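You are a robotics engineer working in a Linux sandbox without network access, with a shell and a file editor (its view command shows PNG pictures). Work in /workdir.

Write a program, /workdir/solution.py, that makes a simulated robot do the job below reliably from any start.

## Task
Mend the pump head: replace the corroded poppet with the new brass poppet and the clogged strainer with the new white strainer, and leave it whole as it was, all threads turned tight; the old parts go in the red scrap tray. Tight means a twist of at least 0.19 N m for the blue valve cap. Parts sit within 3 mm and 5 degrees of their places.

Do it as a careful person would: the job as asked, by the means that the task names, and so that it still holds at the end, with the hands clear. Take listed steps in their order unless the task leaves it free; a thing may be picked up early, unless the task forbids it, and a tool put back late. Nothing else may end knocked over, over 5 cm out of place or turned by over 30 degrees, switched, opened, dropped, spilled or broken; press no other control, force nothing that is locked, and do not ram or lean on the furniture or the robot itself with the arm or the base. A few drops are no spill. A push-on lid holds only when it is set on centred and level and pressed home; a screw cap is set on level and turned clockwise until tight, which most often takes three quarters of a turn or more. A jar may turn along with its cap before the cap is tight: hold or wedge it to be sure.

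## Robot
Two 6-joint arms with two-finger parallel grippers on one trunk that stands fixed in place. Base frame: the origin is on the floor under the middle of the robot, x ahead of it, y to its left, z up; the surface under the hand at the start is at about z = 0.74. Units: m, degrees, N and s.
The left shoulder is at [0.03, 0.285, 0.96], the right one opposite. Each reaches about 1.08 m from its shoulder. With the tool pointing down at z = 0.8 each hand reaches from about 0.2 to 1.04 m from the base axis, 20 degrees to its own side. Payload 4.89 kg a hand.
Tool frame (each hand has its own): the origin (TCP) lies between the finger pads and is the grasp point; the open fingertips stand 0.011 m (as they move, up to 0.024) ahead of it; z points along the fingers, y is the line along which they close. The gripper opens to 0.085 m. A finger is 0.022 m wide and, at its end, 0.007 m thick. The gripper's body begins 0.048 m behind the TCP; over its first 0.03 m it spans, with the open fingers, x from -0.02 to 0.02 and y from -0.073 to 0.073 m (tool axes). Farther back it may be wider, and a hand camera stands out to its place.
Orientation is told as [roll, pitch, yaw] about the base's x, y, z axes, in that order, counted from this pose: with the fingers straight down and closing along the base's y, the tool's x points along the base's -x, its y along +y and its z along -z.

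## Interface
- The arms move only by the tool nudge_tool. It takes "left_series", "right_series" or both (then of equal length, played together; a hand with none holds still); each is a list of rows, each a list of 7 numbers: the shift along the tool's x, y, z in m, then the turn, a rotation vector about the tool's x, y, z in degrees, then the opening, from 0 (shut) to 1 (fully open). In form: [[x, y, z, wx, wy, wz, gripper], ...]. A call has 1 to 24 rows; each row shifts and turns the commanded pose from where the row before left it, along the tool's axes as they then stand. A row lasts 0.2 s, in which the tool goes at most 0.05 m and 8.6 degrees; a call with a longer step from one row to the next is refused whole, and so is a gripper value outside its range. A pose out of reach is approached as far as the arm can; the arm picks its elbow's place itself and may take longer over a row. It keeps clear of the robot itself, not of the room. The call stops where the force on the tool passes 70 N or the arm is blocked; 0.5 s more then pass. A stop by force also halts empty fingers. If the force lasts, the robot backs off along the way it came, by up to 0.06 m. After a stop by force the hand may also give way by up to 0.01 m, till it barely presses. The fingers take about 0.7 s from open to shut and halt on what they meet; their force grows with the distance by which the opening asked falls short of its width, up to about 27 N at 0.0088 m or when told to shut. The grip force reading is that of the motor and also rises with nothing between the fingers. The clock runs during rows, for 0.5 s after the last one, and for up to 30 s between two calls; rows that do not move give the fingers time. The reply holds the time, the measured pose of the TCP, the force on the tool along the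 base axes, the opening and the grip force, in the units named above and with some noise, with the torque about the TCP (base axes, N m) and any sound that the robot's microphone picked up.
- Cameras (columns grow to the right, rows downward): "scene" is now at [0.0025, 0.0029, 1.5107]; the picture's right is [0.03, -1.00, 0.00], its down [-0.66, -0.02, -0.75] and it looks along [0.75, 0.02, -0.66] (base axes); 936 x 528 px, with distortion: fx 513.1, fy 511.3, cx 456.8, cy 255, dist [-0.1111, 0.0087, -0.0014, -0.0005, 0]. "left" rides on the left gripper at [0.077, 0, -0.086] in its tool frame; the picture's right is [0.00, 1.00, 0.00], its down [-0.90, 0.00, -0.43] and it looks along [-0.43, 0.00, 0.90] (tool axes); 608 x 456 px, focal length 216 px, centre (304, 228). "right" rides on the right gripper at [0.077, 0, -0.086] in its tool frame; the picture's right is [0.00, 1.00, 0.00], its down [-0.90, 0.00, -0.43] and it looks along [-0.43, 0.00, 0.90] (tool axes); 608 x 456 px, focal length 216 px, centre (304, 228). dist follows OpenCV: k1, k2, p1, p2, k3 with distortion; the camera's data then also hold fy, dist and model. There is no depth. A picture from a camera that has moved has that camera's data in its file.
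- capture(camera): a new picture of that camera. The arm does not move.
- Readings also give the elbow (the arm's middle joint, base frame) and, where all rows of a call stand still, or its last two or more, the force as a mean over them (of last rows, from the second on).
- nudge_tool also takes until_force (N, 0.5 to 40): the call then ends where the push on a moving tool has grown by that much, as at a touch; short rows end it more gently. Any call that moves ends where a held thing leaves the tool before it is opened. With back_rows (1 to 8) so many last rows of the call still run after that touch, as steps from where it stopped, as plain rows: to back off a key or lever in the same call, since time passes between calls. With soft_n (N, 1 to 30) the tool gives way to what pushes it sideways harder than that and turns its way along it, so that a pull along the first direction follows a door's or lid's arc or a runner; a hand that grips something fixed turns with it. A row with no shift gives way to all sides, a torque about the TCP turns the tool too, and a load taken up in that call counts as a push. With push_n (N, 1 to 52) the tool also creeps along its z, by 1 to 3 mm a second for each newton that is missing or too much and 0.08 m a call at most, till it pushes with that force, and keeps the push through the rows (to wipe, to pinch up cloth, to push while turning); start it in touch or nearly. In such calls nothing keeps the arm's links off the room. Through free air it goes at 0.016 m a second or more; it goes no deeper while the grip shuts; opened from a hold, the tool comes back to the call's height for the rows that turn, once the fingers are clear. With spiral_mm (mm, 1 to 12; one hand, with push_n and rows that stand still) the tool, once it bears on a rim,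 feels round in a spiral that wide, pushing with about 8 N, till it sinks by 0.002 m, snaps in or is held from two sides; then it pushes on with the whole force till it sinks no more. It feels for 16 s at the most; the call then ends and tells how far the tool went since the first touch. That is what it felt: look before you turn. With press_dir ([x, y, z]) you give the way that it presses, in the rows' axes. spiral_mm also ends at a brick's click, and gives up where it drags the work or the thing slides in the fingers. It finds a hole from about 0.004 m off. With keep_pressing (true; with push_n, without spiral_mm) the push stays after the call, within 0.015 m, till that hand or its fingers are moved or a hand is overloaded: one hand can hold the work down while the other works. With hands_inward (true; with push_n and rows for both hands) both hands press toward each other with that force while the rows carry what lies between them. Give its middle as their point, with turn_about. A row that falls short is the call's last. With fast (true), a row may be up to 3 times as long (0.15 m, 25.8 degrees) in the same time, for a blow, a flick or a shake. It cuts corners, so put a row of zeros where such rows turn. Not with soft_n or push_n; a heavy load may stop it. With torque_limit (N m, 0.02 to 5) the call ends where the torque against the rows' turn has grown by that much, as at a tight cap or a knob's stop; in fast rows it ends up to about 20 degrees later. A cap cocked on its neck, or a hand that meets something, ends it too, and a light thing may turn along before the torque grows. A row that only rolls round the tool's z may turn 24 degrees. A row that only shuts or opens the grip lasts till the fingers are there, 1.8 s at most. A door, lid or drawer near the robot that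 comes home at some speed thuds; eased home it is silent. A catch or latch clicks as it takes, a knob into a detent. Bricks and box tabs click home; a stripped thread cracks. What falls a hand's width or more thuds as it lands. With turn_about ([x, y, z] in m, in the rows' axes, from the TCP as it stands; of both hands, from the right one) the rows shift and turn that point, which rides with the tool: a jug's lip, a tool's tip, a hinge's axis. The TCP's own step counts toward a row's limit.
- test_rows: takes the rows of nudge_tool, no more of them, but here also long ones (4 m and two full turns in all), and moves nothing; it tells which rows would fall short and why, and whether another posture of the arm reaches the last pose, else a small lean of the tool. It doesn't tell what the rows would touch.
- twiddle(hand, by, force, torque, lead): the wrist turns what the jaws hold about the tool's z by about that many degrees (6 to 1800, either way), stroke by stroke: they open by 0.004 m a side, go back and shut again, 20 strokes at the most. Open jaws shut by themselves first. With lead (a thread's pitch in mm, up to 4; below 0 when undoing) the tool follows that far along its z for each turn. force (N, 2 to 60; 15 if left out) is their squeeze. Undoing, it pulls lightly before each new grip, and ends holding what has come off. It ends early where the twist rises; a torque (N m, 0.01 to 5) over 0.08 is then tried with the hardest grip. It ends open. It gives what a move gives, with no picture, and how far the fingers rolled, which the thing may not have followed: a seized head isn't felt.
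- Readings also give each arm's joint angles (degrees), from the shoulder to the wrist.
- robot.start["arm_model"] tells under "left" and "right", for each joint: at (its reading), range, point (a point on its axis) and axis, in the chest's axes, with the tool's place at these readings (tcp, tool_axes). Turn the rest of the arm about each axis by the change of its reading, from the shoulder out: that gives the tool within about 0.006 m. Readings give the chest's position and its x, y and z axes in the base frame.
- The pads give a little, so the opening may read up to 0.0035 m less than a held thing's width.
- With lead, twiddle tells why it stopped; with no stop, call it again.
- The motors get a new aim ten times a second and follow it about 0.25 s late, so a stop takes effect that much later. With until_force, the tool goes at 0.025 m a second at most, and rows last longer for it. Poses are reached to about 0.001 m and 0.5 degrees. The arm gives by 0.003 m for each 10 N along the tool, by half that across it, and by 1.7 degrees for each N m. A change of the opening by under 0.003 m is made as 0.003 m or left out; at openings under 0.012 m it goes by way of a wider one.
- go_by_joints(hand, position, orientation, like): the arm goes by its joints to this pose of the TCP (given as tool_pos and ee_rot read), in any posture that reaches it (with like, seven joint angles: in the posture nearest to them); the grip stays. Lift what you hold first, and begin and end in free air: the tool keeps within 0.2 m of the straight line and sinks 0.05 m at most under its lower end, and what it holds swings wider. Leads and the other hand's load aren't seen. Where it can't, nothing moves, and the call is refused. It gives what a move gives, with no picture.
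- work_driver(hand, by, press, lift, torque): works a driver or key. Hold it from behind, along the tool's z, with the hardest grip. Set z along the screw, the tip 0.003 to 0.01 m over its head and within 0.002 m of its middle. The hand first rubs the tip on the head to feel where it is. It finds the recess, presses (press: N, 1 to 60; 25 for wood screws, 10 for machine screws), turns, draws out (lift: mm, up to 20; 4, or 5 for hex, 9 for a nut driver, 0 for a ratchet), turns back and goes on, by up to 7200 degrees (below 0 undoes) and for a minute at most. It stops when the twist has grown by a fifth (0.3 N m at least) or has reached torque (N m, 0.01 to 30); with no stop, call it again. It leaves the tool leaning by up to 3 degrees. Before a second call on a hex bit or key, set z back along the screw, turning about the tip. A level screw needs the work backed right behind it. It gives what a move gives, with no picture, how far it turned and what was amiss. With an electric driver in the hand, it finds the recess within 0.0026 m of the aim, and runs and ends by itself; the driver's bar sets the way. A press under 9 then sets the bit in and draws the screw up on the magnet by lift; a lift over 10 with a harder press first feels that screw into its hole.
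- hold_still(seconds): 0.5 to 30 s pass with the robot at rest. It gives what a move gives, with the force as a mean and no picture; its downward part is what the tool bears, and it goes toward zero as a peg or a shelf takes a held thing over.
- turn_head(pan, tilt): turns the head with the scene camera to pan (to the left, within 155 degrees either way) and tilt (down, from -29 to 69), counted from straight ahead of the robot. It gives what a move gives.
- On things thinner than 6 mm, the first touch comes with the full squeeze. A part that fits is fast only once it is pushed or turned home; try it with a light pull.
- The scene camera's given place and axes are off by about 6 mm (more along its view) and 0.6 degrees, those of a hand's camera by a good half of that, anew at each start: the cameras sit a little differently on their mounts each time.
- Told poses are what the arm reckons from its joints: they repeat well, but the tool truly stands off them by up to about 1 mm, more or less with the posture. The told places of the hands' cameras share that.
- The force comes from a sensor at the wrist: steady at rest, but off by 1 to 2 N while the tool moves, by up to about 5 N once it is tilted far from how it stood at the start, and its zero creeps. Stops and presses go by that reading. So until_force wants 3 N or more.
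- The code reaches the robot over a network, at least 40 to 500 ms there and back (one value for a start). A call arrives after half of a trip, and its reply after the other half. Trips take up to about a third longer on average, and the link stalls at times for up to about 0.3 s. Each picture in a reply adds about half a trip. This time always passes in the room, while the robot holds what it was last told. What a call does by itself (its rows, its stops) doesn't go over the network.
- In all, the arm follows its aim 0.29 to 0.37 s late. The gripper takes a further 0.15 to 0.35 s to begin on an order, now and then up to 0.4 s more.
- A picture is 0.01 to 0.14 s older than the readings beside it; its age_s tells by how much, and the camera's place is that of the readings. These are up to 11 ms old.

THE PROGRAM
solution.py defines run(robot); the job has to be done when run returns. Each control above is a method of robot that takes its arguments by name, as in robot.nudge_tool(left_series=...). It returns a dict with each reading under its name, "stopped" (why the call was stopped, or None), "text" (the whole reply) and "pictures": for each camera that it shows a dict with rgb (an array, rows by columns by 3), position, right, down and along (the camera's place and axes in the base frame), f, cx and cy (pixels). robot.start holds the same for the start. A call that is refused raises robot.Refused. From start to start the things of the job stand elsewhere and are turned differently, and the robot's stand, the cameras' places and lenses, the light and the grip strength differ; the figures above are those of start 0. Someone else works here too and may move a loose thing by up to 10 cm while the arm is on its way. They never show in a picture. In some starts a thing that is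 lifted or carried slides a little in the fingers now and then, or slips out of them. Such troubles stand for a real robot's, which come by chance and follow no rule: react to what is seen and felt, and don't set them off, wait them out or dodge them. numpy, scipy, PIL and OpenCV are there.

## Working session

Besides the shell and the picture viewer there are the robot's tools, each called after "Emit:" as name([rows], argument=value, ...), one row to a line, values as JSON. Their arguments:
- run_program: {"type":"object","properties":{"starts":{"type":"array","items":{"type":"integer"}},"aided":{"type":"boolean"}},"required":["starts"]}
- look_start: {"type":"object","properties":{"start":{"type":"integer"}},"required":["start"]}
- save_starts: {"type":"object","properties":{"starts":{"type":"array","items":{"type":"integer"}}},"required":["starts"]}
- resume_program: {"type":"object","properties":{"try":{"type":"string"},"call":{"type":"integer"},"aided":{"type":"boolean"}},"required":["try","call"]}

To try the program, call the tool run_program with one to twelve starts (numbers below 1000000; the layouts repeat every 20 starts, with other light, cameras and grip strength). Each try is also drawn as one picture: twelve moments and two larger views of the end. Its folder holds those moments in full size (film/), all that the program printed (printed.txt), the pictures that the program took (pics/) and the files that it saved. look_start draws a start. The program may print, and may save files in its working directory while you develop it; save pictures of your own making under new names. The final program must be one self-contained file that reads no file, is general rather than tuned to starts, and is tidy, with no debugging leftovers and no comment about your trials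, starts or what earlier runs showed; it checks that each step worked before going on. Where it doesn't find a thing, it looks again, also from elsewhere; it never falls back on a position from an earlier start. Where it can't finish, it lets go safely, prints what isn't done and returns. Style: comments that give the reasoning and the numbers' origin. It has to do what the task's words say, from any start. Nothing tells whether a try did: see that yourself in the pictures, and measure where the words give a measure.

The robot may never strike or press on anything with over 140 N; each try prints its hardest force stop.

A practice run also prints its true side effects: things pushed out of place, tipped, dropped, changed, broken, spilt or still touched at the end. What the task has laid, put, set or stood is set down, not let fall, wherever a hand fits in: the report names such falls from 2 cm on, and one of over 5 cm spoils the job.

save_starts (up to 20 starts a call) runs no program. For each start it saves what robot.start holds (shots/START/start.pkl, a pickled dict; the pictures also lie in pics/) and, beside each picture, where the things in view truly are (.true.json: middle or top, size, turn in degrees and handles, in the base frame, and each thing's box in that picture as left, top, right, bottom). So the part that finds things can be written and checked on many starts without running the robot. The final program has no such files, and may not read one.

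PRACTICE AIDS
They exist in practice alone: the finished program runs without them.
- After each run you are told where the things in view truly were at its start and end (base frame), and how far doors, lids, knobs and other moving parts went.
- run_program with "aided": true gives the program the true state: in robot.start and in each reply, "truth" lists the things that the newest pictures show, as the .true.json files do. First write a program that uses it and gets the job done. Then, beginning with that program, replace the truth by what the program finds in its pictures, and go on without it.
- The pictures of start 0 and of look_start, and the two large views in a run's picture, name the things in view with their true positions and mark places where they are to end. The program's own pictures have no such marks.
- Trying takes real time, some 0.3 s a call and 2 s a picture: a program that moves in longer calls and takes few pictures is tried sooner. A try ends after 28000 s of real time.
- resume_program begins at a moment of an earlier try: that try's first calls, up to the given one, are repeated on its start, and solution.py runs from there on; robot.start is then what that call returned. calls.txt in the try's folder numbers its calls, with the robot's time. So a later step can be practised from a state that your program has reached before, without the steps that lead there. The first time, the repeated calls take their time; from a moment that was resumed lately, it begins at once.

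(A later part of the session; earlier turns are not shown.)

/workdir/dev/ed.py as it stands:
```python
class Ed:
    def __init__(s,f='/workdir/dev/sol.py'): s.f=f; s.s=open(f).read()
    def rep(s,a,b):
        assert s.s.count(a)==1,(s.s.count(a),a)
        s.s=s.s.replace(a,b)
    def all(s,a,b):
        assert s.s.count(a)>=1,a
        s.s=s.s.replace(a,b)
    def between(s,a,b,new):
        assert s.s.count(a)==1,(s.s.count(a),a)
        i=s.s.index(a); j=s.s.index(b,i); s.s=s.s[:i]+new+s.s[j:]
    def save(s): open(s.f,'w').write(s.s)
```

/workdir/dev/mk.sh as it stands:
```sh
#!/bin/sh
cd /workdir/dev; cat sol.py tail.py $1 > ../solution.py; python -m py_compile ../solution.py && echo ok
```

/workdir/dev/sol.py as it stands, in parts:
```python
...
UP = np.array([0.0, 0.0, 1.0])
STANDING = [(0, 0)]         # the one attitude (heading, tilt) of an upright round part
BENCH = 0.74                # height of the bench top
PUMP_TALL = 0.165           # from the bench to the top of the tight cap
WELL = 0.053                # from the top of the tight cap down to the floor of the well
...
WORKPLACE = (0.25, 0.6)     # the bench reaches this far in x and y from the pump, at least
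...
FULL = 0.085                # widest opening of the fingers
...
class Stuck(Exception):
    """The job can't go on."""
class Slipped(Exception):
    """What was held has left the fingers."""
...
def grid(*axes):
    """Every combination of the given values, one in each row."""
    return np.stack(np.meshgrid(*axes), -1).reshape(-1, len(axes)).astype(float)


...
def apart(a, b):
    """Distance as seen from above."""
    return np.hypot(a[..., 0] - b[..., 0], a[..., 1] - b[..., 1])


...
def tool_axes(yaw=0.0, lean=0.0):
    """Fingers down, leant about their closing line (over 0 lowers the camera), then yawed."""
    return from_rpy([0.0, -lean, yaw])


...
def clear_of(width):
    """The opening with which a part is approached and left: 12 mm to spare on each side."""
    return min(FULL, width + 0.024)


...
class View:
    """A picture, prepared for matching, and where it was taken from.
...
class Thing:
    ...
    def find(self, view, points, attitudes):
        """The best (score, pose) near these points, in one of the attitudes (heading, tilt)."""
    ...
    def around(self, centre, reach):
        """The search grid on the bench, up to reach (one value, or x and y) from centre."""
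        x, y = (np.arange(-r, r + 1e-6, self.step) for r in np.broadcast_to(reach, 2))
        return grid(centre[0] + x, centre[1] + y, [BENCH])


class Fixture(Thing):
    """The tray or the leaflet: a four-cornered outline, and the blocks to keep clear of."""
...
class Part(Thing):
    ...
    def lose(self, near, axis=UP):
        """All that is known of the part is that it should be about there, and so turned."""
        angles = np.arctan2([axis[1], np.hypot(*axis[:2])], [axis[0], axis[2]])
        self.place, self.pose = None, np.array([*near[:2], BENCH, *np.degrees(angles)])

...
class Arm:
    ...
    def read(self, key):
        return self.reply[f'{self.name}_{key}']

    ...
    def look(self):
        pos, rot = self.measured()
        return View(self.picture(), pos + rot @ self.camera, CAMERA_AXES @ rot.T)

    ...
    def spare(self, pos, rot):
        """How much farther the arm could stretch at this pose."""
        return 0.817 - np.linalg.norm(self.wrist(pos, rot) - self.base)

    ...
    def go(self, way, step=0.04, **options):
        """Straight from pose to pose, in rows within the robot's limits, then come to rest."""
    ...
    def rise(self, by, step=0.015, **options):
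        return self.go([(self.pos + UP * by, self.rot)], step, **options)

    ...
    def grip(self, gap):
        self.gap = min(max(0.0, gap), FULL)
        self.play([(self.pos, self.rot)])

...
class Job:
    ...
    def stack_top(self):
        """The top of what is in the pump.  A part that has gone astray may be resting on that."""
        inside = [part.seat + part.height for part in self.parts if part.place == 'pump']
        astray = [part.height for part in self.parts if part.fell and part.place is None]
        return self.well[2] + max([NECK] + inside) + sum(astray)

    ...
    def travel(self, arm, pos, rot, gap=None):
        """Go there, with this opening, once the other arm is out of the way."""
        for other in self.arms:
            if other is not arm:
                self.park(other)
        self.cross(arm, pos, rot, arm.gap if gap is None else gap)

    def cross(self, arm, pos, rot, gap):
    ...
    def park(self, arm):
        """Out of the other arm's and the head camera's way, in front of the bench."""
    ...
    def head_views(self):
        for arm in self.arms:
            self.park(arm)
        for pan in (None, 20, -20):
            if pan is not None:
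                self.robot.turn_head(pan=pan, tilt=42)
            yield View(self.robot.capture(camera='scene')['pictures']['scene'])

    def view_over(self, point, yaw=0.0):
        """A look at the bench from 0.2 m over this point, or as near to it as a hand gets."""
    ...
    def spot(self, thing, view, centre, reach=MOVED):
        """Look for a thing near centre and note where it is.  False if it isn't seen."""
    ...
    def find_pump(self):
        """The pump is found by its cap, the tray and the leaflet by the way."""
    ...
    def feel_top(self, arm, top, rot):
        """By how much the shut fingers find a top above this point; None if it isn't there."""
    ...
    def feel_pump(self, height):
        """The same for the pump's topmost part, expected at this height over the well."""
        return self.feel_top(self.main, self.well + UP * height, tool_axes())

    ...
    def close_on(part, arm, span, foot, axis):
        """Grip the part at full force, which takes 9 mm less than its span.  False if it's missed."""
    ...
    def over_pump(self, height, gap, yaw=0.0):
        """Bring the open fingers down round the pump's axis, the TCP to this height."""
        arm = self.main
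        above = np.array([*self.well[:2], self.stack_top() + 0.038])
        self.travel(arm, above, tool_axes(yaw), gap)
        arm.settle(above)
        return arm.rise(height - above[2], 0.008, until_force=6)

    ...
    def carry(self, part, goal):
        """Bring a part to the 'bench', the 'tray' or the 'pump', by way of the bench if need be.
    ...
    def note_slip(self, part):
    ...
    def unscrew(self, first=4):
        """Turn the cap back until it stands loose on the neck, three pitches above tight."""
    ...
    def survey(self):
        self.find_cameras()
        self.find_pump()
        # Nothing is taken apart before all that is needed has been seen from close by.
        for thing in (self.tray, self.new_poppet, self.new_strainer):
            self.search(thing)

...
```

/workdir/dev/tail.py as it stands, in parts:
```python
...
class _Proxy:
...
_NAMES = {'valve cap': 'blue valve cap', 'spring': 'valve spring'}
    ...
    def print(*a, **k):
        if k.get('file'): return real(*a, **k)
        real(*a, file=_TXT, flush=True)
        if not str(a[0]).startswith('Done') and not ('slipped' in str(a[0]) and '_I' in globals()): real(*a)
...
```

```bash
cd /workdir/dev; python - <<'E'
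from ed import Ed
e=Ed()
e.rep('''class Slipped(Exception):
    """What was held has left the fingers."""
''','''class Slipped(Exception):
    """What an arm held has left its fingers."""

    def __init__(self, arm):
        super().__init__(f'the {arm.load.name} slipped out of the fingers')
        self.arm, arm.load = arm, None
''')
e.rep("            raise Slipped\n","            raise Slipped(self)\n")
e.rep('''            except Slipped:
                self.note_slip(part)
''','''            except Slipped as slip:
                print(f'Looking again, as {slip}.')
                self.note_slip(part, slip.arm)
''')
e.between('''    def note_slip(self, part):''','''        part.lose(arm.pos)
''','''    def note_slip(self, part, arm):
''')
e.rep("contextlib.suppress(Stuck)","contextlib.suppress(Stuck, Slipped)")
e.rep('''            balls += [(side * x, way * (half + y), tip + z, radius) for x, y, z, radius in finger for side in (-1, 1)]
''','''            balls += [(side * x, way * (half + y), tip + z, radius)
                      for x, y, z, radius in finger for side in (-1, 1)]
''')
e.rep('''            lines += [points(radius, np.linspace(low, high, count), way * seen + 0 * sweep) for way in (-1, 1)]
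''','''            lines += [points(radius, np.linspace(low, high, count), way * seen + 0 * sweep)
                      for way in (-1, 1)]
''')
e.rep('''        self.leaflet = Fixture('leaflet', [(-0.095, -0.21, 0), (-0.095, 0.21, 0), (0, 0.21, 0.265), (0, -0.21, 0.265)],
                               (0, 0, 0.2, 0.2),
''','''        front = [(-0.095, -0.21, 0), (-0.095, 0.21, 0), (0, 0.21, 0.265), (0, -0.21, 0.265)]
        self.leaflet = Fixture('leaflet', front, (0, 0, 0.2, 0.2),
''')
e.rep('''        points = grid(self.well[0] + np.arange(-0.17, 0.05, 0.02), self.well[1] + np.arange(-0.4, 0.41, 0.02), [BENCH])
''','''        x, y = self.well[:2]
        points = grid(x + np.arange(-0.17, 0.05, 0.02), y + np.arange(-0.4, 0.41, 0.02), [BENCH])
''')
e.rep('''        part.lose(arm.pos + arm.rot @ (arm.load_foot + arm.load_axis * part.height / 2), arm.rot @ arm.load_axis)
''','''        middle = arm.load_foot + arm.load_axis * part.height / 2
        part.lose(arm.pos + arm.rot @ middle, arm.rot @ arm.load_axis)
''')
e.between('''    def head_views(self):''','''    def view_over(self''','''    def head_view(self, pan=None):
        """A look with the head camera, both arms out of its way."""
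        for arm in self.arms:
            self.park(arm)
        if pan is not None:
            self.robot.turn_head(pan=pan, tilt=42)
        return View(self.robot.capture(camera='scene')['pictures']['scene'])

''')
e.rep("        yield from itertools.islice(self.head_views(), 1)\n","        yield self.head_view()\n")
e.between('''    def find_pump(self):''','''    def feel_top(self''','''    def find_pump(self):
        for pan in (None, 20, -20):
            if self.sight_pump(self.head_view(pan)) and self.measure_pump():
                return
        raise Stuck('the pump is nowhere to be seen')

    def sight_cap(self, view, centre, reach):
        """Where the tight cap shows, up to reach from centre; None if it doesn't."""
        points = self.cap.around(centre, reach) + UP * (PUMP_TALL - self.cap.height)
        score, pose = self.cap.find(view, points, STANDING)
        return pose[:3] if score > 0.7 else None    # more than on the bench: nothing hides it up there

    def sight_pump(self, view):
        """Look for the pump's cap wherever the arms reach, and note the other things by the way."""
        cap = self.sight_cap(view, (0.82, 0), (0.2, 0.4))
        if cap is None:
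            return False
        self.well = np.array([*cap[:2], BENCH + PUMP_TALL - WELL])
        behind = self.leaflet.around(self.well + [0.3, 0, 0], (0.2, 0.45))
        score, pose = self.leaflet.find(view, behind, self.leaflet.attitudes)
        if score > self.leaflet.enough:
            self.leaflet.pose = pose
        for thing in (self.tray, self.new_poppet, self.new_strainer):
            self.spot(thing, view, self.well, WORKPLACE)
        return True

    def measure_pump(self):
        """Find the pump's axis and height from close by, as the head camera is good to 2 cm only.

        A hand looks from well above, then from three sides, so that what is left of its camera's
        error cancels.  What the three looks have in common, in the tool frame, is that error.
        """
        close = self.well + UP * (WELL + 0.03)
        self.main = arm = max(self.arms, key=lambda arm: arm.spare(close, tool_axes()) - 0.01 * arm.side)
        self.travel(arm, close + [-0.06, 0, 0.065], tool_axes(), FULL)
        cap = self.sight_cap(arm.look(), self.well, 0.06)
        if cap is None:
            return False
        self.well[:2] = close[:2] = cap[:2]
        fixes = []
        for yaw in (-120, 120, 0):
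            self.travel(arm, close, tool_axes(yaw))
            fixes.append((self.sight_cap(arm.look(), self.well, 0.012), arm.rot))
        if any(cap is None for cap, _ in fixes):
            return False
        self.well[:2] = np.mean([cap for cap, _ in fixes], 0)[:2]
        arm.camera = arm.camera - np.mean([(cap - self.well) @ rot for cap, rot in fixes], 0) * [1, 1, 0]

        error = self.feel_pump(WELL)
        if error is not None:
            self.well[2] += error
        return error is not None

''')
e.save()
E
cd ..; python - <<'E'
import glob,re,numpy as np
S=[]
for f in glob.glob('runs/02[035]_*/log.txt')+glob.glob('runs/018_*/log.txt'):
    s=[float(m.group(1)) for m in re.finditer(r'find valve cap ([0-9.]+)',open(f).read())][:5]; S.append(s)
S=np.array(S); print(S.shape,S.min(0),np.median(S,0))
E
```

```text
(48, 5) [0.78 0.71 0.87 0.86 0.77] [0.895 0.96  0.99  0.94  0.86 ]
```

```bash
cd /workdir/dev; python - <<'E'
from ed import Ed
e=Ed()
e.rep("        return pose[:3] if score > 0.7 else None    # more than on the bench: nothing hides it up there\n","        return pose[:3] if score > self.cap.enough else None\n")
e.save()
E
cp sol.py ../solution.py; cd ..; python -m py_compile solution.py && grep -n "open(\|pickle\|truth" solution.py
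```

```text
(no output)
```

Emit:
run_program(starts=[80,81,82,83,84,85,86,87,88,89,90,91])

```text
start 80: the program ran to its end; ended at 534 s after 249 calls; force stops 0; side effects: none; picture: runs/026_start80/film.png
truly, at the start (base frame, m): brass poppet middle [0.742, 0.006, 0.76], turned -29.0 degrees; white strainer middle [0.864, 0.215, 0.763], turned -144.0 degrees; blue valve cap middle [0.84, 0.0, 0.881], turned -90.0 degrees; red scrap tray top [0.87, -0.27, 0.744], turned -90.0 degrees
truly, at the end (base frame, m): white strainer middle [0.84, 0.0, 0.875], turned -145.0 degrees; blue valve cap middle [0.84, 0.0, 0.881], turned -5.0 degrees; corroded poppet middle [0.871, -0.301, 0.764], turned -9.0 degrees; clogged strainer middle [0.868, -0.242, 0.767], turned -90.0 degrees; red scrap tray top [0.87, -0.27, 0.744], turned -90.0 degrees
Done: find the pump and the parts.
Done: take off the cap.
Done: scrap the clogged strainer.
Done: take out the spring.
Done: scrap the corroded poppet.
Done: fit the brass poppet.
Done: refit the spring.
Done: fit the white strainer.
Done: screw the cap tight.
Done: see that the old parts are in the tray.

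start 81: the program ran to its end; ended at 652 s after 279 calls; force stops 0; side effects: none; picture: runs/026_start81/film.png
truly, at the start (base frame, m): brass poppet middle [0.873, 0.259, 0.76], turned 50.0 degrees; white strainer middle [0.766, 0.254, 0.763], turned -147.0 degrees; blue valve cap middle [0.84, 0.1, 0.881], turned -90.0 degrees; red scrap tray top [0.87, -0.17, 0.744], turned -90.0 degrees
truly, at the end (base frame, m): blue valve cap middle [0.84, 0.1, 0.881], turned -7.0 degrees; corroded poppet middle [0.87, -0.141, 0.764], turned -180.0 degrees; clogged strainer middle [0.87, -0.199, 0.767], turned -90.0 degrees; red scrap tray top [0.87, -0.17, 0.744], turned -90.0 degrees
Done: find the pump and the parts.
Done: take off the cap.
Done: scrap the clogged strainer.
Done: take out the spring.
Done: scrap the corroded poppet.
Done: fit the brass poppet.
Done: refit the spring.
Done: fit the white strainer.
Done: screw the cap tight.
Done: see that the old parts are in the tray.

start 82: the program ran to its end; ended at 594 s after 275 calls; force stops 0; side effects: none; picture: runs/026_start82/film.png
truly, at the start (base frame, m): brass poppet middle [0.732, 0.16, 0.76], turned 56.0 degrees; white strainer middle [0.781, 0.103, 0.763], turned 72.0 degrees; blue valve cap middle [0.89, 0.15, 0.881], turned -90.0 degrees; red scrap tray top [0.92, -0.12, 0.744], turned -90.0 degrees
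truly, at the end (base frame, m): blue valve cap middle [0.89, 0.15, 0.881], turned -5.0 degrees; corroded poppet middle [0.904, -0.09, 0.764], turned -90.0 degrees; clogged strainer middle [0.92, -0.15, 0.767], turned -89.0 degrees; red scrap tray top [0.92, -0.12, 0.744], turned -90.0 degrees
Done: find the pump and the parts.
Done: take off the cap.
Done: scrap the clogged strainer.
Done: take out the spring.
Done: scrap the corroded poppet.
Done: fit the brass poppet.
Done: refit the spring.
Done: fit the white strainer.
Done: screw the cap tight.
Done: see that the old parts are in the tray.

start 83: the program ran to its end; ended at 634 s after 290 calls; force stops 0; side effects: none; picture: runs/026_start83/film.png
truly, at the start (base frame, m): brass poppet middle [0.733, 0.068, 0.76], turned -102.0 degrees; white strainer middle [0.799, 0.37, 0.763], turned 96.0 degrees; blue valve cap middle [0.84, 0.05, 0.881], turned -90.0 degrees; red scrap tray top [0.87, -0.22, 0.744], turned -90.0 degrees
truly, at the end (base frame, m): blue valve cap middle [0.84, 0.05, 0.881], turned -34.0 degrees; corroded poppet middle [0.87, -0.194, 0.764], turned 7.0 degrees; clogged strainer middle [0.871, -0.251, 0.767], turned -90.0 degrees; red scrap tray top [0.87, -0.22, 0.744], turned -90.0 degrees
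Done: find the pump and the parts.
Done: take off the cap.
Done: scrap the clogged strainer.
Done: take out the spring.
Done: scrap the corroded poppet.
Looking again, as the brass poppet slipped out of the fingers.
Done: fit the brass poppet.
Done: refit the spring.
Done: fit the white strainer.
Done: screw the cap tight.
Done: see that the old parts are in the tray.

start 84: the program ran to its end; ended at 599 s after 273 calls; force stops 0; side effects: none; picture: runs/026_start84/film.png
truly, at the start (base frame, m): brass poppet middle [0.849, 0.082, 0.76], turned -12.0 degrees; white strainer middle [0.928, 0.082, 0.763], turned -63.0 degrees; blue valve cap middle [0.84, -0.05, 0.881], turned -90.0 degrees; red scrap tray top [0.87, -0.32, 0.744], turned -90.0 degrees
truly, at the end (base frame, m): brass poppet middle [0.84, -0.05, 0.872], turned 77.0 degrees; valve spring middle [0.839, -0.05, 0.878], turned -90.0 degrees; white strainer middle [0.84, -0.051, 0.875], turned -63.0 degrees; blue valve cap middle [0.84, -0.05, 0.881], turned -4.0 degrees; corroded poppet middle [0.87, -0.291, 0.764], turned -180.0 degrees; clogged strainer middle [0.869, -0.351, 0.767], turned -89.0 degrees; red scrap tray top [0.87, -0.32, 0.744], turned -90.0 degrees
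Done: find the pump and the parts.
Done: take off the cap.
Done: scrap the clogged strainer.
Done: take out the spring.
Done: scrap the corroded poppet.
Done: fit the brass poppet.
Done: refit the spring.
Done: fit the white strainer.
Done: screw the cap tight.
Done: see that the old parts are in the tray.

start 85: the program ran to its end; ended at 669 s after 289 calls; force stops 0; side effects: none; picture: runs/026_start85/film.png
truly, at the start (base frame, m): brass poppet middle [0.858, 0.23, 0.76], turned -49.0 degrees; white strainer middle [0.734, 0.099, 0.763], turned -177.0 degrees; blue valve cap middle [0.84, 0.05, 0.881], turned -90.0 degrees; red scrap tray top [0.87, -0.22, 0.744], turned -90.0 degrees
truly, at the end (base frame, m): blue valve cap middle [0.84, 0.05, 0.881], turned -4.0 degrees; corroded poppet middle [0.87, -0.189, 0.764], turned 174.0 degrees; clogged strainer middle [0.868, -0.234, 0.767], turned -90.0 degrees; red scrap tray top [0.87, -0.22, 0.744], turned -90.0 degrees
Done: find the pump and the parts.
Done: take off the cap.
Done: scrap the clogged strainer.
Done: take out the spring.
Done: scrap the corroded poppet.
Done: fit the brass poppet.
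Done: refit the spring.
Done: fit the white strainer.
Done: screw the cap tight.
Done: see that the old parts are in the tray.

start 86: the program ran to its end; ended at 537 s after 244 calls; force stops 0; side effects: none; picture: runs/026_start86/film.png
truly, at the start (base frame, m): brass poppet middle [0.731, 0.139, 0.76], turned -141.0 degrees; white strainer middle [0.919, -0.102, 0.763], turned -41.0 degrees; blue valve cap middle [0.84, 0.0, 0.881], turned -90.0 degrees; red scrap tray top [0.87, -0.27, 0.744], turned -90.0 degrees; red scrap tray middle [0.87, -0.27, 0.757], turned -90.0 degrees
truly, at the end (base frame, m): brass poppet middle [0.84, 0.0, 0.872], turned 141.0 degrees; valve spring middle [0.839, 0.0, 0.878], turned -121.0 degrees; white strainer middle [0.84, 0.001, 0.875], turned -32.0 degrees; blue valve cap middle [0.84, 0.0, 0.881], turned -34.0 degrees; corroded poppet middle [0.87, -0.241, 0.764], turned -180.0 degrees; clogged strainer middle [0.869, -0.3, 0.767], turned -90.0 degrees; red scrap tray top [0.87, -0.27, 0.744], turned -90.0 degrees
Done: find the pump and the parts.
Done: take off the cap.
Done: scrap the clogged strainer.
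Done: take out the spring.
Done: scrap the corroded poppet.
Done: fit the brass poppet.
Done: refit the spring.
Done: fit the white strainer.
Done: screw the cap tight.
Done: see that the old parts are in the tray.

start 87: the program ran to its end; ended at 542 s after 251 calls; force stops 0; side effects: none; picture: runs/026_start87/film.png
truly, at the start (base frame, m): brass poppet middle [0.665, -0.004, 0.76], turned 114.0 degrees; white strainer middle [0.73, 0.133, 0.763], turned 137.0 degrees; blue valve cap middle [0.84, 0.0, 0.881], turned -90.0 degrees; red scrap tray top [0.87, -0.27, 0.744], turned -90.0 degrees
truly, at the end (base frame, m): brass poppet middle [0.84, 0.0, 0.872], turned 114.0 degrees; valve spring middle [0.84, 0.0, 0.878], turned -121.0 degrees; white strainer middle [0.84, 0.0, 0.875], turned 107.0 degrees; blue valve cap middle [0.84, 0.0, 0.881], turned -35.0 degrees; corroded poppet middle [0.87, -0.242, 0.764], turned -1.0 degrees; clogged strainer middle [0.868, -0.301, 0.767], turned -90.0 degrees; red scrap tray top [0.87, -0.27, 0.744], turned -90.0 degrees
Done: find the pump and the parts.
Done: take off the cap.
Done: scrap the clogged strainer.
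Done: take out the spring.
Done: scrap the corroded poppet.
Done: fit the brass poppet.
Done: refit the spring.
Done: fit the white strainer.
Done: screw the cap tight.
Done: see that the old parts are in the tray.

start 88: the program ran to its end; ended at 572 s after 275 calls; force stops 0; side effects: none; picture: runs/026_start88/film.png
truly, at the start (base frame, m): brass poppet middle [0.884, 0.236, 0.76], turned 8.0 degrees; white strainer middle [0.799, 0.2, 0.763], turned 32.0 degrees; blue valve cap middle [0.84, 0.0, 0.881], turned -90.0 degrees; red scrap tray top [0.87, -0.27, 0.744], turned -90.0 degrees
truly, at the end (base frame, m): white strainer middle [0.84, -0.001, 0.875], turned 32.0 degrees; blue valve cap middle [0.84, 0.0, 0.881], turned -6.0 degrees; corroded poppet middle [0.871, -0.242, 0.764], turned -179.0 degrees; clogged strainer middle [0.869, -0.286, 0.767], turned -89.0 degrees; red scrap tray top [0.87, -0.27, 0.744], turned -90.0 degrees
Done: find the pump and the parts.
Done: take off the cap.
Done: scrap the clogged strainer.
Done: take out the spring.
Done: scrap the corroded poppet.
Done: fit the brass poppet.
Done: refit the spring.
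Done: fit the white strainer.
Done: screw the cap tight.
Done: see that the old parts are in the tray.

start 89: the program ran to its end; ended at 705 s after 277 calls; force stops 0; side effects: none; picture: runs/026_start89/film.png
truly, at the start (base frame, m): brass poppet middle [0.744, 0.143, 0.76], turned 54.0 degrees; white strainer middle [0.967, 0.096, 0.763], turned -10.0 degrees; blue valve cap middle [0.84, -0.05, 0.881], turned -90.0 degrees; red scrap tray top [0.87, -0.32, 0.744], turned -90.0 degrees
truly, at the end (base frame, m): brass poppet middle [0.84, -0.05, 0.872], turned 54.0 degrees; valve spring middle [0.841, -0.05, 0.878], turned -90.0 degrees; white strainer middle [0.84, -0.05, 0.875], turned -42.0 degrees; blue valve cap middle [0.84, -0.05, 0.881], turned -35.0 degrees; corroded poppet middle [0.868, -0.292, 0.764], turned -180.0 degrees; clogged strainer middle [0.869, -0.351, 0.767], turned -80.0 degrees; red scrap tray top [0.87, -0.32, 0.744], turned -90.0 degrees
Done: find the pump and the parts.
Done: take off the cap.
Done: scrap the clogged strainer.
Done: take out the spring.
Done: scrap the corroded poppet.
Done: fit the brass poppet.
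Done: refit the spring.
Looking again, as the white strainer slipped out of the fingers.
Done: fit the white strainer.
Done: screw the cap tight.
Done: see that the old parts are in the tray.

start 90: the program ran to its end; ended at 571 s after 255 calls; force stops 0; side effects: none; picture: runs/026_start90/film.png
truly, at the start (base frame, m): brass poppet middle [0.871, 0.24, 0.76], turned -48.0 degrees; white strainer middle [0.71, -0.084, 0.763], turned -89.0 degrees; blue valve cap middle [0.84, 0.0, 0.881], turned -90.0 degrees; red scrap tray top [0.87, -0.27, 0.744], turned -90.0 degrees
truly, at the end (base frame, m): brass poppet middle [0.84, 0.0, 0.872], turned -45.0 degrees; white strainer middle [0.84, 0.0, 0.875], turned -89.0 degrees; blue valve cap middle [0.84, 0.0, 0.881], turned -5.0 degrees; corroded poppet middle [0.873, -0.299, 0.764], turned -1.0 degrees; clogged strainer middle [0.868, -0.24, 0.767], turned -90.0 degrees; red scrap tray top [0.87, -0.27, 0.744], turned -90.0 degrees
Done: find the pump and the parts.
Done: take off the cap.
Done: scrap the clogged strainer.
Done: take out the spring.
Done: scrap the corroded poppet.
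Done: fit the brass poppet.
Done: refit the spring.
Done: fit the white strainer.
Done: screw the cap tight.
Done: see that the old parts are in the tray.

start 91: the program ran to its end; ended at 683 s after 281 calls; force stops 0; side effects: none; picture: runs/026_start91/film.png
truly, at the start (base frame, m): brass poppet middle [0.81, 0.152, 0.76], turned -95.0 degrees; white strainer middle [0.742, 0.226, 0.763], turned 176.0 degrees; blue valve cap middle [0.84, 0.0, 0.881], turned -90.0 degrees; red scrap tray top [0.87, -0.27, 0.744], turned -90.0 degrees
truly, at the end (base frame, m): white strainer middle [0.84, 0.0, 0.875], turned 175.0 degrees; blue valve cap middle [0.84, 0.0, 0.881], turned -5.0 degrees; corroded poppet middle [0.871, -0.242, 0.764], turned 0.0 degrees; clogged strainer middle [0.87, -0.299, 0.767], turned -90.0 degrees; red scrap tray top [0.87, -0.27, 0.744], turned -90.0 degrees
Done: find the pump and the parts.
Done: take off the cap.
Done: scrap the clogged strainer.
Done: take out the spring.
Done: scrap the corroded poppet.
Done: fit the brass poppet.
Done: refit the spring.
Done: fit the white strainer.
Done: screw the cap tight.
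Done: see that the old parts are in the tray.
```

View /workdir/runs/026_start89/film.png

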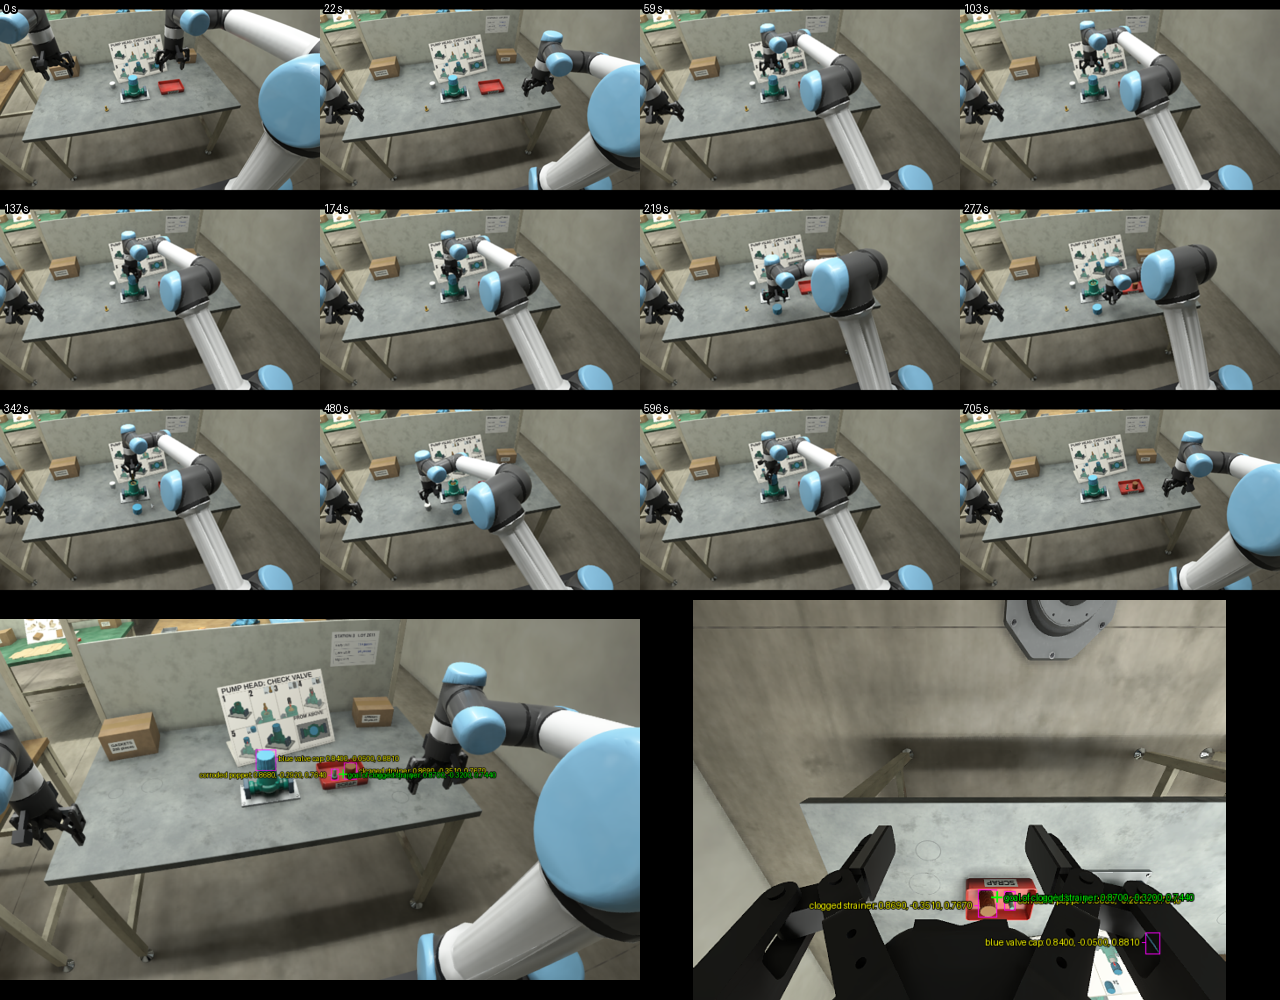

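```bash
cd /workdir; cp dev/sol.py dev/sol_v4.py; cat runs/026_start89/printed.txt | tail -5; ls runs/026_start89
```

```text
Done: refit the spring.
Looking again, as the white strainer slipped out of the fingers.
Done: fit the white strainer.
Done: screw the cap tight.
Done: see that the old parts are in the tray.
calls.txt
film
film.png
pics
printed.txt
solution.py
```

```bash
cd /workdir/dev; cat > b5.py <<'E'
# experiment: parts are let go right above the pump; only the outcome is logged
def _truth_of(job,part):
    for yaw in (0,120):
        job.main.rise(0.0); job.cross(job.main,job.well+[-0.07,0,0.13],tool_axes(yaw),FULL)
        r=job.robot._r.capture(camera=job.main.name)
        for t in r['truth']:
            if t['name']==_NAMES.get(part.name,part.name) and 'centre' in t: return np.array(t['centre'])-job.well,t['tilt']
    return None,None
def _experiment(robot):
    job=Job(robot); job.survey(); job.unscrew(); arm=job.main
    rng=np.random.default_rng(int(robot.start['pictures']['scene']['rgb'].sum()))
    def drops(part,goal,n):
        for _ in range(n):
            foot=job.well+UP*part.seat
            job.over_pump(foot[2]+part.hold,clear_of(part.width)); assert job.close_on(part,arm,part.width,foot,UP)
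            h=rng.uniform(0.035,0.055); off=rng.normal(0,0.0015,2)
            arm.rise(h,0.005); 
            if foot[2]+h>job.stack_top()+0.002: arm.go([(arm.pos+[*off,0],arm.rot)])
            arm.load=None; arm.grip(part.width+0.012); part.lose(job.well); part.fell=True
            robot.hold_still(seconds=2); arm.grip(FULL); arm.rise(0.03)
            at,tilt=_truth_of(job,part)
            print('FELL',part.name,round(h,3),at if at is None else at.round(3),tilt)
            if at is None or apart(at,np.zeros(3))>0.003 or abs(at[2]-part.seat-part.height/2)>0.002:
                if at is not None and at[2]>-0.08: raise Stuck('lodged')
                break
            part.place='pump'
        job.carry(part,goal)
    try:
        job.carry(job.cap,'bench')
        drops(job.old_strainer,'tray',2); drops(job.spring,'bench',2); drops(job.old_poppet,'tray',3)
    except (Stuck,Slipped) as s: print('STUCK',s)
E
sh mk.sh b5.py
```

```text
ok
```

Emit:
run_program(starts=[0,7,8,10,11,14,15,16], aided=true)

```text
start 0: the program ran to its end; ended at 404 s after 175 calls; force stops 0; side effects: none; picture: runs/027_start0/film.png
truly, at the start (base frame, m): brass poppet middle [0.742, 0.006, 0.76], turned -29.0 degrees; white strainer middle [0.864, 0.215, 0.763], turned -144.0 degrees; blue valve cap middle [0.84, 0.0, 0.881], turned -90.0 degrees; red scrap tray top [0.87, -0.27, 0.744], turned -90.0 degrees; red scrap tray middle [0.87, -0.27, 0.757], turned -90.0 degrees
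truly, at the end (base frame, m): brass poppet middle [0.742, 0.006, 0.76], turned -29.0 degrees; valve spring middle [0.973, 0.021, 0.749], turned -41.0 degrees; white strainer middle [0.864, 0.215, 0.763], turned -144.0 degrees; blue valve cap middle [0.69, -0.08, 0.764], turned -11.0 degrees; corroded poppet middle [0.88, -0.313, 0.753], turned -177.0 degrees; clogged strainer middle [0.869, -0.256, 0.767], turned -88.0 degrees; red scrap tray top [0.87, -0.27, 0.744], turned -90.0 degrees; red scrap tray middle [0.87, -0.27, 0.757], turned -90.0 degrees; spring carton middle [1.24, -0.52, 0.785], turned -97.0 degrees
FELL clogged strainer 0.05 [-0.    -0.     0.023] 0
FELL clogged strainer 0.043 [-0.001 -0.     0.023] 0
FELL spring 0.04 [ 0.133  0.021 -0.103] 90
FELL corroded poppet 0.041 [-0.101  0.063 -0.103] 101
calls 171 cpu 30

start 7: the program ran to its end; ended at 435 s after 189 calls; force stops 0; side effects: none; picture: runs/027_start7/film.png
truly, at the start (base frame, m): brass poppet middle [0.665, -0.004, 0.76], turned 114.0 degrees; white strainer middle [0.73, 0.133, 0.763], turned 137.0 degrees; blue valve cap middle [0.84, 0.0, 0.881], turned -90.0 degrees; red scrap tray top [0.87, -0.27, 0.744], turned -90.0 degrees; red scrap tray middle [0.87, -0.27, 0.757], turned -90.0 degrees
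truly, at the end (base frame, m): brass poppet middle [0.665, -0.004, 0.76], turned 114.0 degrees; valve spring middle [0.731, 0.02, 0.756], turned -94.0 degrees; white strainer middle [0.73, 0.133, 0.763], turned 137.0 degrees; blue valve cap middle [0.709, -0.08, 0.764], turned -11.0 degrees; corroded poppet middle [0.823, 0.002, 0.868], turned -96.0 degrees; clogged strainer middle [0.87, -0.24, 0.767], turned -89.0 degrees; red scrap tray top [0.87, -0.27, 0.744], turned -90.0 degrees; red scrap tray middle [0.87, -0.27, 0.757], turned -90.0 degrees; leaflet middle [1.181, 0.064, 0.873], turned -76.0 degrees
FELL clogged strainer 0.051 [ 0.    -0.     0.022] 0
FELL clogged strainer 0.051 [ 0.    -0.001  0.022] 0
FELL spring 0.041 [-0.001 -0.001  0.025] 0
FELL spring 0.037 [ 0.    -0.     0.025] 0
FELL corroded poppet 0.045 [ 0.    -0.     0.019] 0
FELL corroded poppet 0.047 [-0.017  0.002  0.015] 76
STUCK lodged
calls 183 cpu 21

start 8: the program ran to its end; ended at 351 s after 174 calls; force stops 0; side effects: none; picture: runs/027_start8/film.png
truly, at the start (base frame, m): brass poppet middle [0.884, 0.236, 0.76], turned 8.0 degrees; white strainer middle [0.799, 0.2, 0.763], turned 32.0 degrees; blue valve cap middle [0.84, 0.0, 0.881], turned -90.0 degrees; red scrap tray top [0.87, -0.27, 0.744], turned -90.0 degrees; red scrap tray middle [0.87, -0.27, 0.757], turned -90.0 degrees
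truly, at the end (base frame, m): brass poppet middle [0.884, 0.236, 0.76], turned 8.0 degrees; valve spring middle [0.71, -0.1, 0.756], turned -60.0 degrees; white strainer middle [0.799, 0.2, 0.763], turned 32.0 degrees; blue valve cap middle [0.689, 0.001, 0.764], turned -11.0 degrees; corroded poppet middle [0.832, 0.013, 0.867], turned -14.0 degrees; clogged strainer middle [0.868, -0.24, 0.767], turned -106.0 degrees; red scrap tray top [0.87, -0.27, 0.744], turned -90.0 degrees; red scrap tray middle [0.87, -0.27, 0.757], turned -90.0 degrees; leaflet middle [1.098, 0.123, 0.873], turned -85.0 degrees
FELL clogged strainer 0.05 [0.001 0.001 0.024] 0
FELL clogged strainer 0.04 [-0.     0.001  0.024] 0
FELL spring 0.049 [-0.    -0.     0.027] 0
FELL spring 0.038 [-0.    -0.     0.027] 0
FELL corroded poppet 0.039 [-0.008  0.014  0.016] 77
STUCK lodged
calls 169 cpu 20

start 10: the program ran to its end; ended at 348 s after 168 calls; force stops 0; side effects: none; picture: runs/027_start10/film.png
truly, at the start (base frame, m): brass poppet middle [0.871, 0.24, 0.76], turned -47.0 degrees; white strainer middle [0.71, -0.084, 0.763], turned -89.0 degrees; blue valve cap middle [0.84, 0.0, 0.881], turned -90.0 degrees; red scrap tray top [0.87, -0.27, 0.744], turned -90.0 degrees
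truly, at the end (base frame, m): brass poppet middle [0.871, 0.24, 0.76], turned -47.0 degrees; valve spring middle [0.73, 0.161, 0.756], turned -68.0 degrees; white strainer middle [0.71, -0.084, 0.763], turned -89.0 degrees; blue valve cap middle [0.69, 0.039, 0.764], turned -11.0 degrees; corroded poppet middle [0.845, -0.014, 0.867], turned -43.0 degrees; clogged strainer middle [0.869, -0.24, 0.767], turned -90.0 degrees; red scrap tray top [0.87, -0.27, 0.744], turned -90.0 degrees; red scrap tray middle [0.87, -0.27, 0.757], turned -90.0 degrees; leaflet middle [1.158, -0.029, 0.873], turned -79.0 degrees
FELL clogged strainer 0.037 [ 0.    -0.     0.023] 0
FELL clogged strainer 0.042 [ 0.    -0.001  0.023] 0
FELL spring 0.053 [ 0.    -0.001  0.026] 0
FELL spring 0.041 [0.001 0.001 0.026] 0
FELL corroded poppet 0.051 [ 0.005 -0.014  0.015] 77
STUCK lodged
calls 163 cpu 20

start 11: the program ran to its end; ended at 247 s after 108 calls; force stops 0; side effects: none; picture: runs/027_start11/film.png
truly, at the start (base frame, m): brass poppet middle [0.81, 0.152, 0.76], turned -95.0 degrees; white strainer middle [0.742, 0.226, 0.763], turned 176.0 degrees; blue valve cap middle [0.84, 0.0, 0.881], turned -90.0 degrees; red scrap tray top [0.87, -0.27, 0.744], turned -90.0 degrees
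truly, at the end (base frame, m): brass poppet middle [0.81, 0.152, 0.76], turned -95.0 degrees; white strainer middle [0.742, 0.226, 0.763], turned 176.0 degrees; blue valve cap middle [0.689, -0.001, 0.764], turned -11.0 degrees; clogged strainer middle [0.831, 0.014, 0.892], turned -102.0 degrees; red scrap tray top [0.87, -0.27, 0.744], turned -90.0 degrees; leaflet middle [1.102, 0.017, 0.873], turned -93.0 degrees; red scrap tray middle [0.87, -0.27, 0.757], turned -90.0 degrees
FELL clogged strainer 0.039 [-0.     0.001  0.023] 0
FELL clogged strainer 0.049 [-0.009  0.015  0.04 ] 51
STUCK lodged
calls 106 cpu 15

start 14: the program ran to its end; ended at 359 s after 170 calls; force stops 0; side effects: none; picture: runs/027_start14/film.png
truly, at the start (base frame, m): brass poppet middle [0.747, -0.032, 0.76], turned -51.0 degrees; white strainer middle [0.923, 0.131, 0.763], turned 147.0 degrees; blue valve cap middle [0.84, 0.0, 0.881], turned -90.0 degrees; red scrap tray top [0.87, -0.27, 0.744], turned -90.0 degrees
truly, at the end (base frame, m): brass poppet middle [0.747, -0.032, 0.76], turned -51.0 degrees; valve spring middle [0.731, 0.16, 0.756], turned -96.0 degrees; white strainer middle [0.923, 0.131, 0.763], turned 147.0 degrees; blue valve cap middle [0.69, 0.06, 0.764], turned -11.0 degrees; corroded poppet middle [0.83, -0.031, 0.87], turned -21.0 degrees; clogged strainer middle [0.868, -0.286, 0.767], turned -102.0 degrees; red scrap tray top [0.87, -0.27, 0.744], turned -90.0 degrees; red scrap tray middle [0.87, -0.27, 0.757], turned -90.0 degrees; leaflet middle [1.161, -0.107, 0.873], turned -86.0 degrees
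FELL clogged strainer 0.039 [ 0.    -0.     0.023] 0
FELL clogged strainer 0.046 [ 0.    -0.     0.023] 0
FELL spring 0.041 [ 0.    -0.001  0.026] 0
FELL spring 0.042 [ 0.    -0.     0.026] 0
FELL corroded poppet 0.044 [-0.01  -0.031  0.018] 89
STUCK lodged
calls 165 cpu 20

start 15: the program ran to its end; ended at 233 s after 109 calls; force stops 0; side effects: none; picture: runs/027_start15/film.png
truly, at the start (base frame, m): brass poppet middle [0.827, 0.28, 0.76], turned -13.0 degrees; white strainer middle [0.694, 0.208, 0.763], turned -100.0 degrees; blue valve cap middle [0.84, 0.0, 0.881], turned -90.0 degrees; red scrap tray top [0.87, -0.27, 0.744], turned -90.0 degrees
truly, at the end (base frame, m): brass poppet middle [0.827, 0.28, 0.76], turned -13.0 degrees; white strainer middle [0.694, 0.208, 0.763], turned -100.0 degrees; blue valve cap middle [0.69, -0.001, 0.764], turned -10.0 degrees; clogged strainer middle [0.824, -0.01, 0.893], turned -81.0 degrees; red scrap tray top [0.87, -0.27, 0.744], turned -90.0 degrees; red scrap tray middle [0.87, -0.27, 0.757], turned -90.0 degrees; leaflet middle [1.113, 0.107, 0.873], turned -88.0 degrees
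FELL clogged strainer 0.045 [-0.     0.     0.023] 0
FELL clogged strainer 0.05 [-0.016 -0.01   0.041] 54
STUCK lodged
calls 107 cpu 15

start 16: the program ran to its end; ended at 381 s after 182 calls; force stops 0; side effects: none; picture: runs/027_start16/film.png
truly, at the start (base frame, m): brass poppet middle [0.827, 0.272, 0.76], turned 169.0 degrees; white strainer middle [0.81, 0.177, 0.763], turned 96.0 degrees; blue valve cap middle [0.84, 0.0, 0.881], turned -90.0 degrees; red scrap tray top [0.87, -0.27, 0.744], turned -90.0 degrees
truly, at the end (base frame, m): brass poppet middle [0.827, 0.272, 0.76], turned 169.0 degrees; valve spring middle [0.71, -0.101, 0.756], turned -94.0 degrees; white strainer middle [0.81, 0.177, 0.763], turned 96.0 degrees; blue valve cap middle [0.69, 0.0, 0.764], turned -11.0 degrees; corroded poppet middle [0.869, -0.3, 0.753], turned -8.0 degrees; clogged strainer middle [0.869, -0.239, 0.767], turned -92.0 degrees; red scrap tray top [0.87, -0.27, 0.744], turned -90.0 degrees; red scrap tray middle [0.87, -0.27, 0.757], turned -90.0 degrees; leaflet middle [1.104, -0.02, 0.873], turned -80.0 degrees; spring carton middle [1.24, -0.52, 0.785], turned -97.0 degrees
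FELL clogged strainer 0.041 [0.    0.001 0.023] 0
FELL clogged strainer 0.036 [0.    0.001 0.023] 0
FELL spring 0.042 [ 0.    -0.     0.026] 0
FELL spring 0.054 [0.    0.001 0.026] 0
FELL corroded poppet 0.038 [-0.088 -0.    -0.103] 101
calls 177 cpu 27
```

```bash
cd /workdir; cmp dev/sol.py dev/sol_v4.py && echo same; cp dev/sol.py solution.py; wc -l solution.py; ls runs | tail -5
```

```text
same
1284 solution.py
027_start14
027_start15
027_start16
027_start7
027_start8
```

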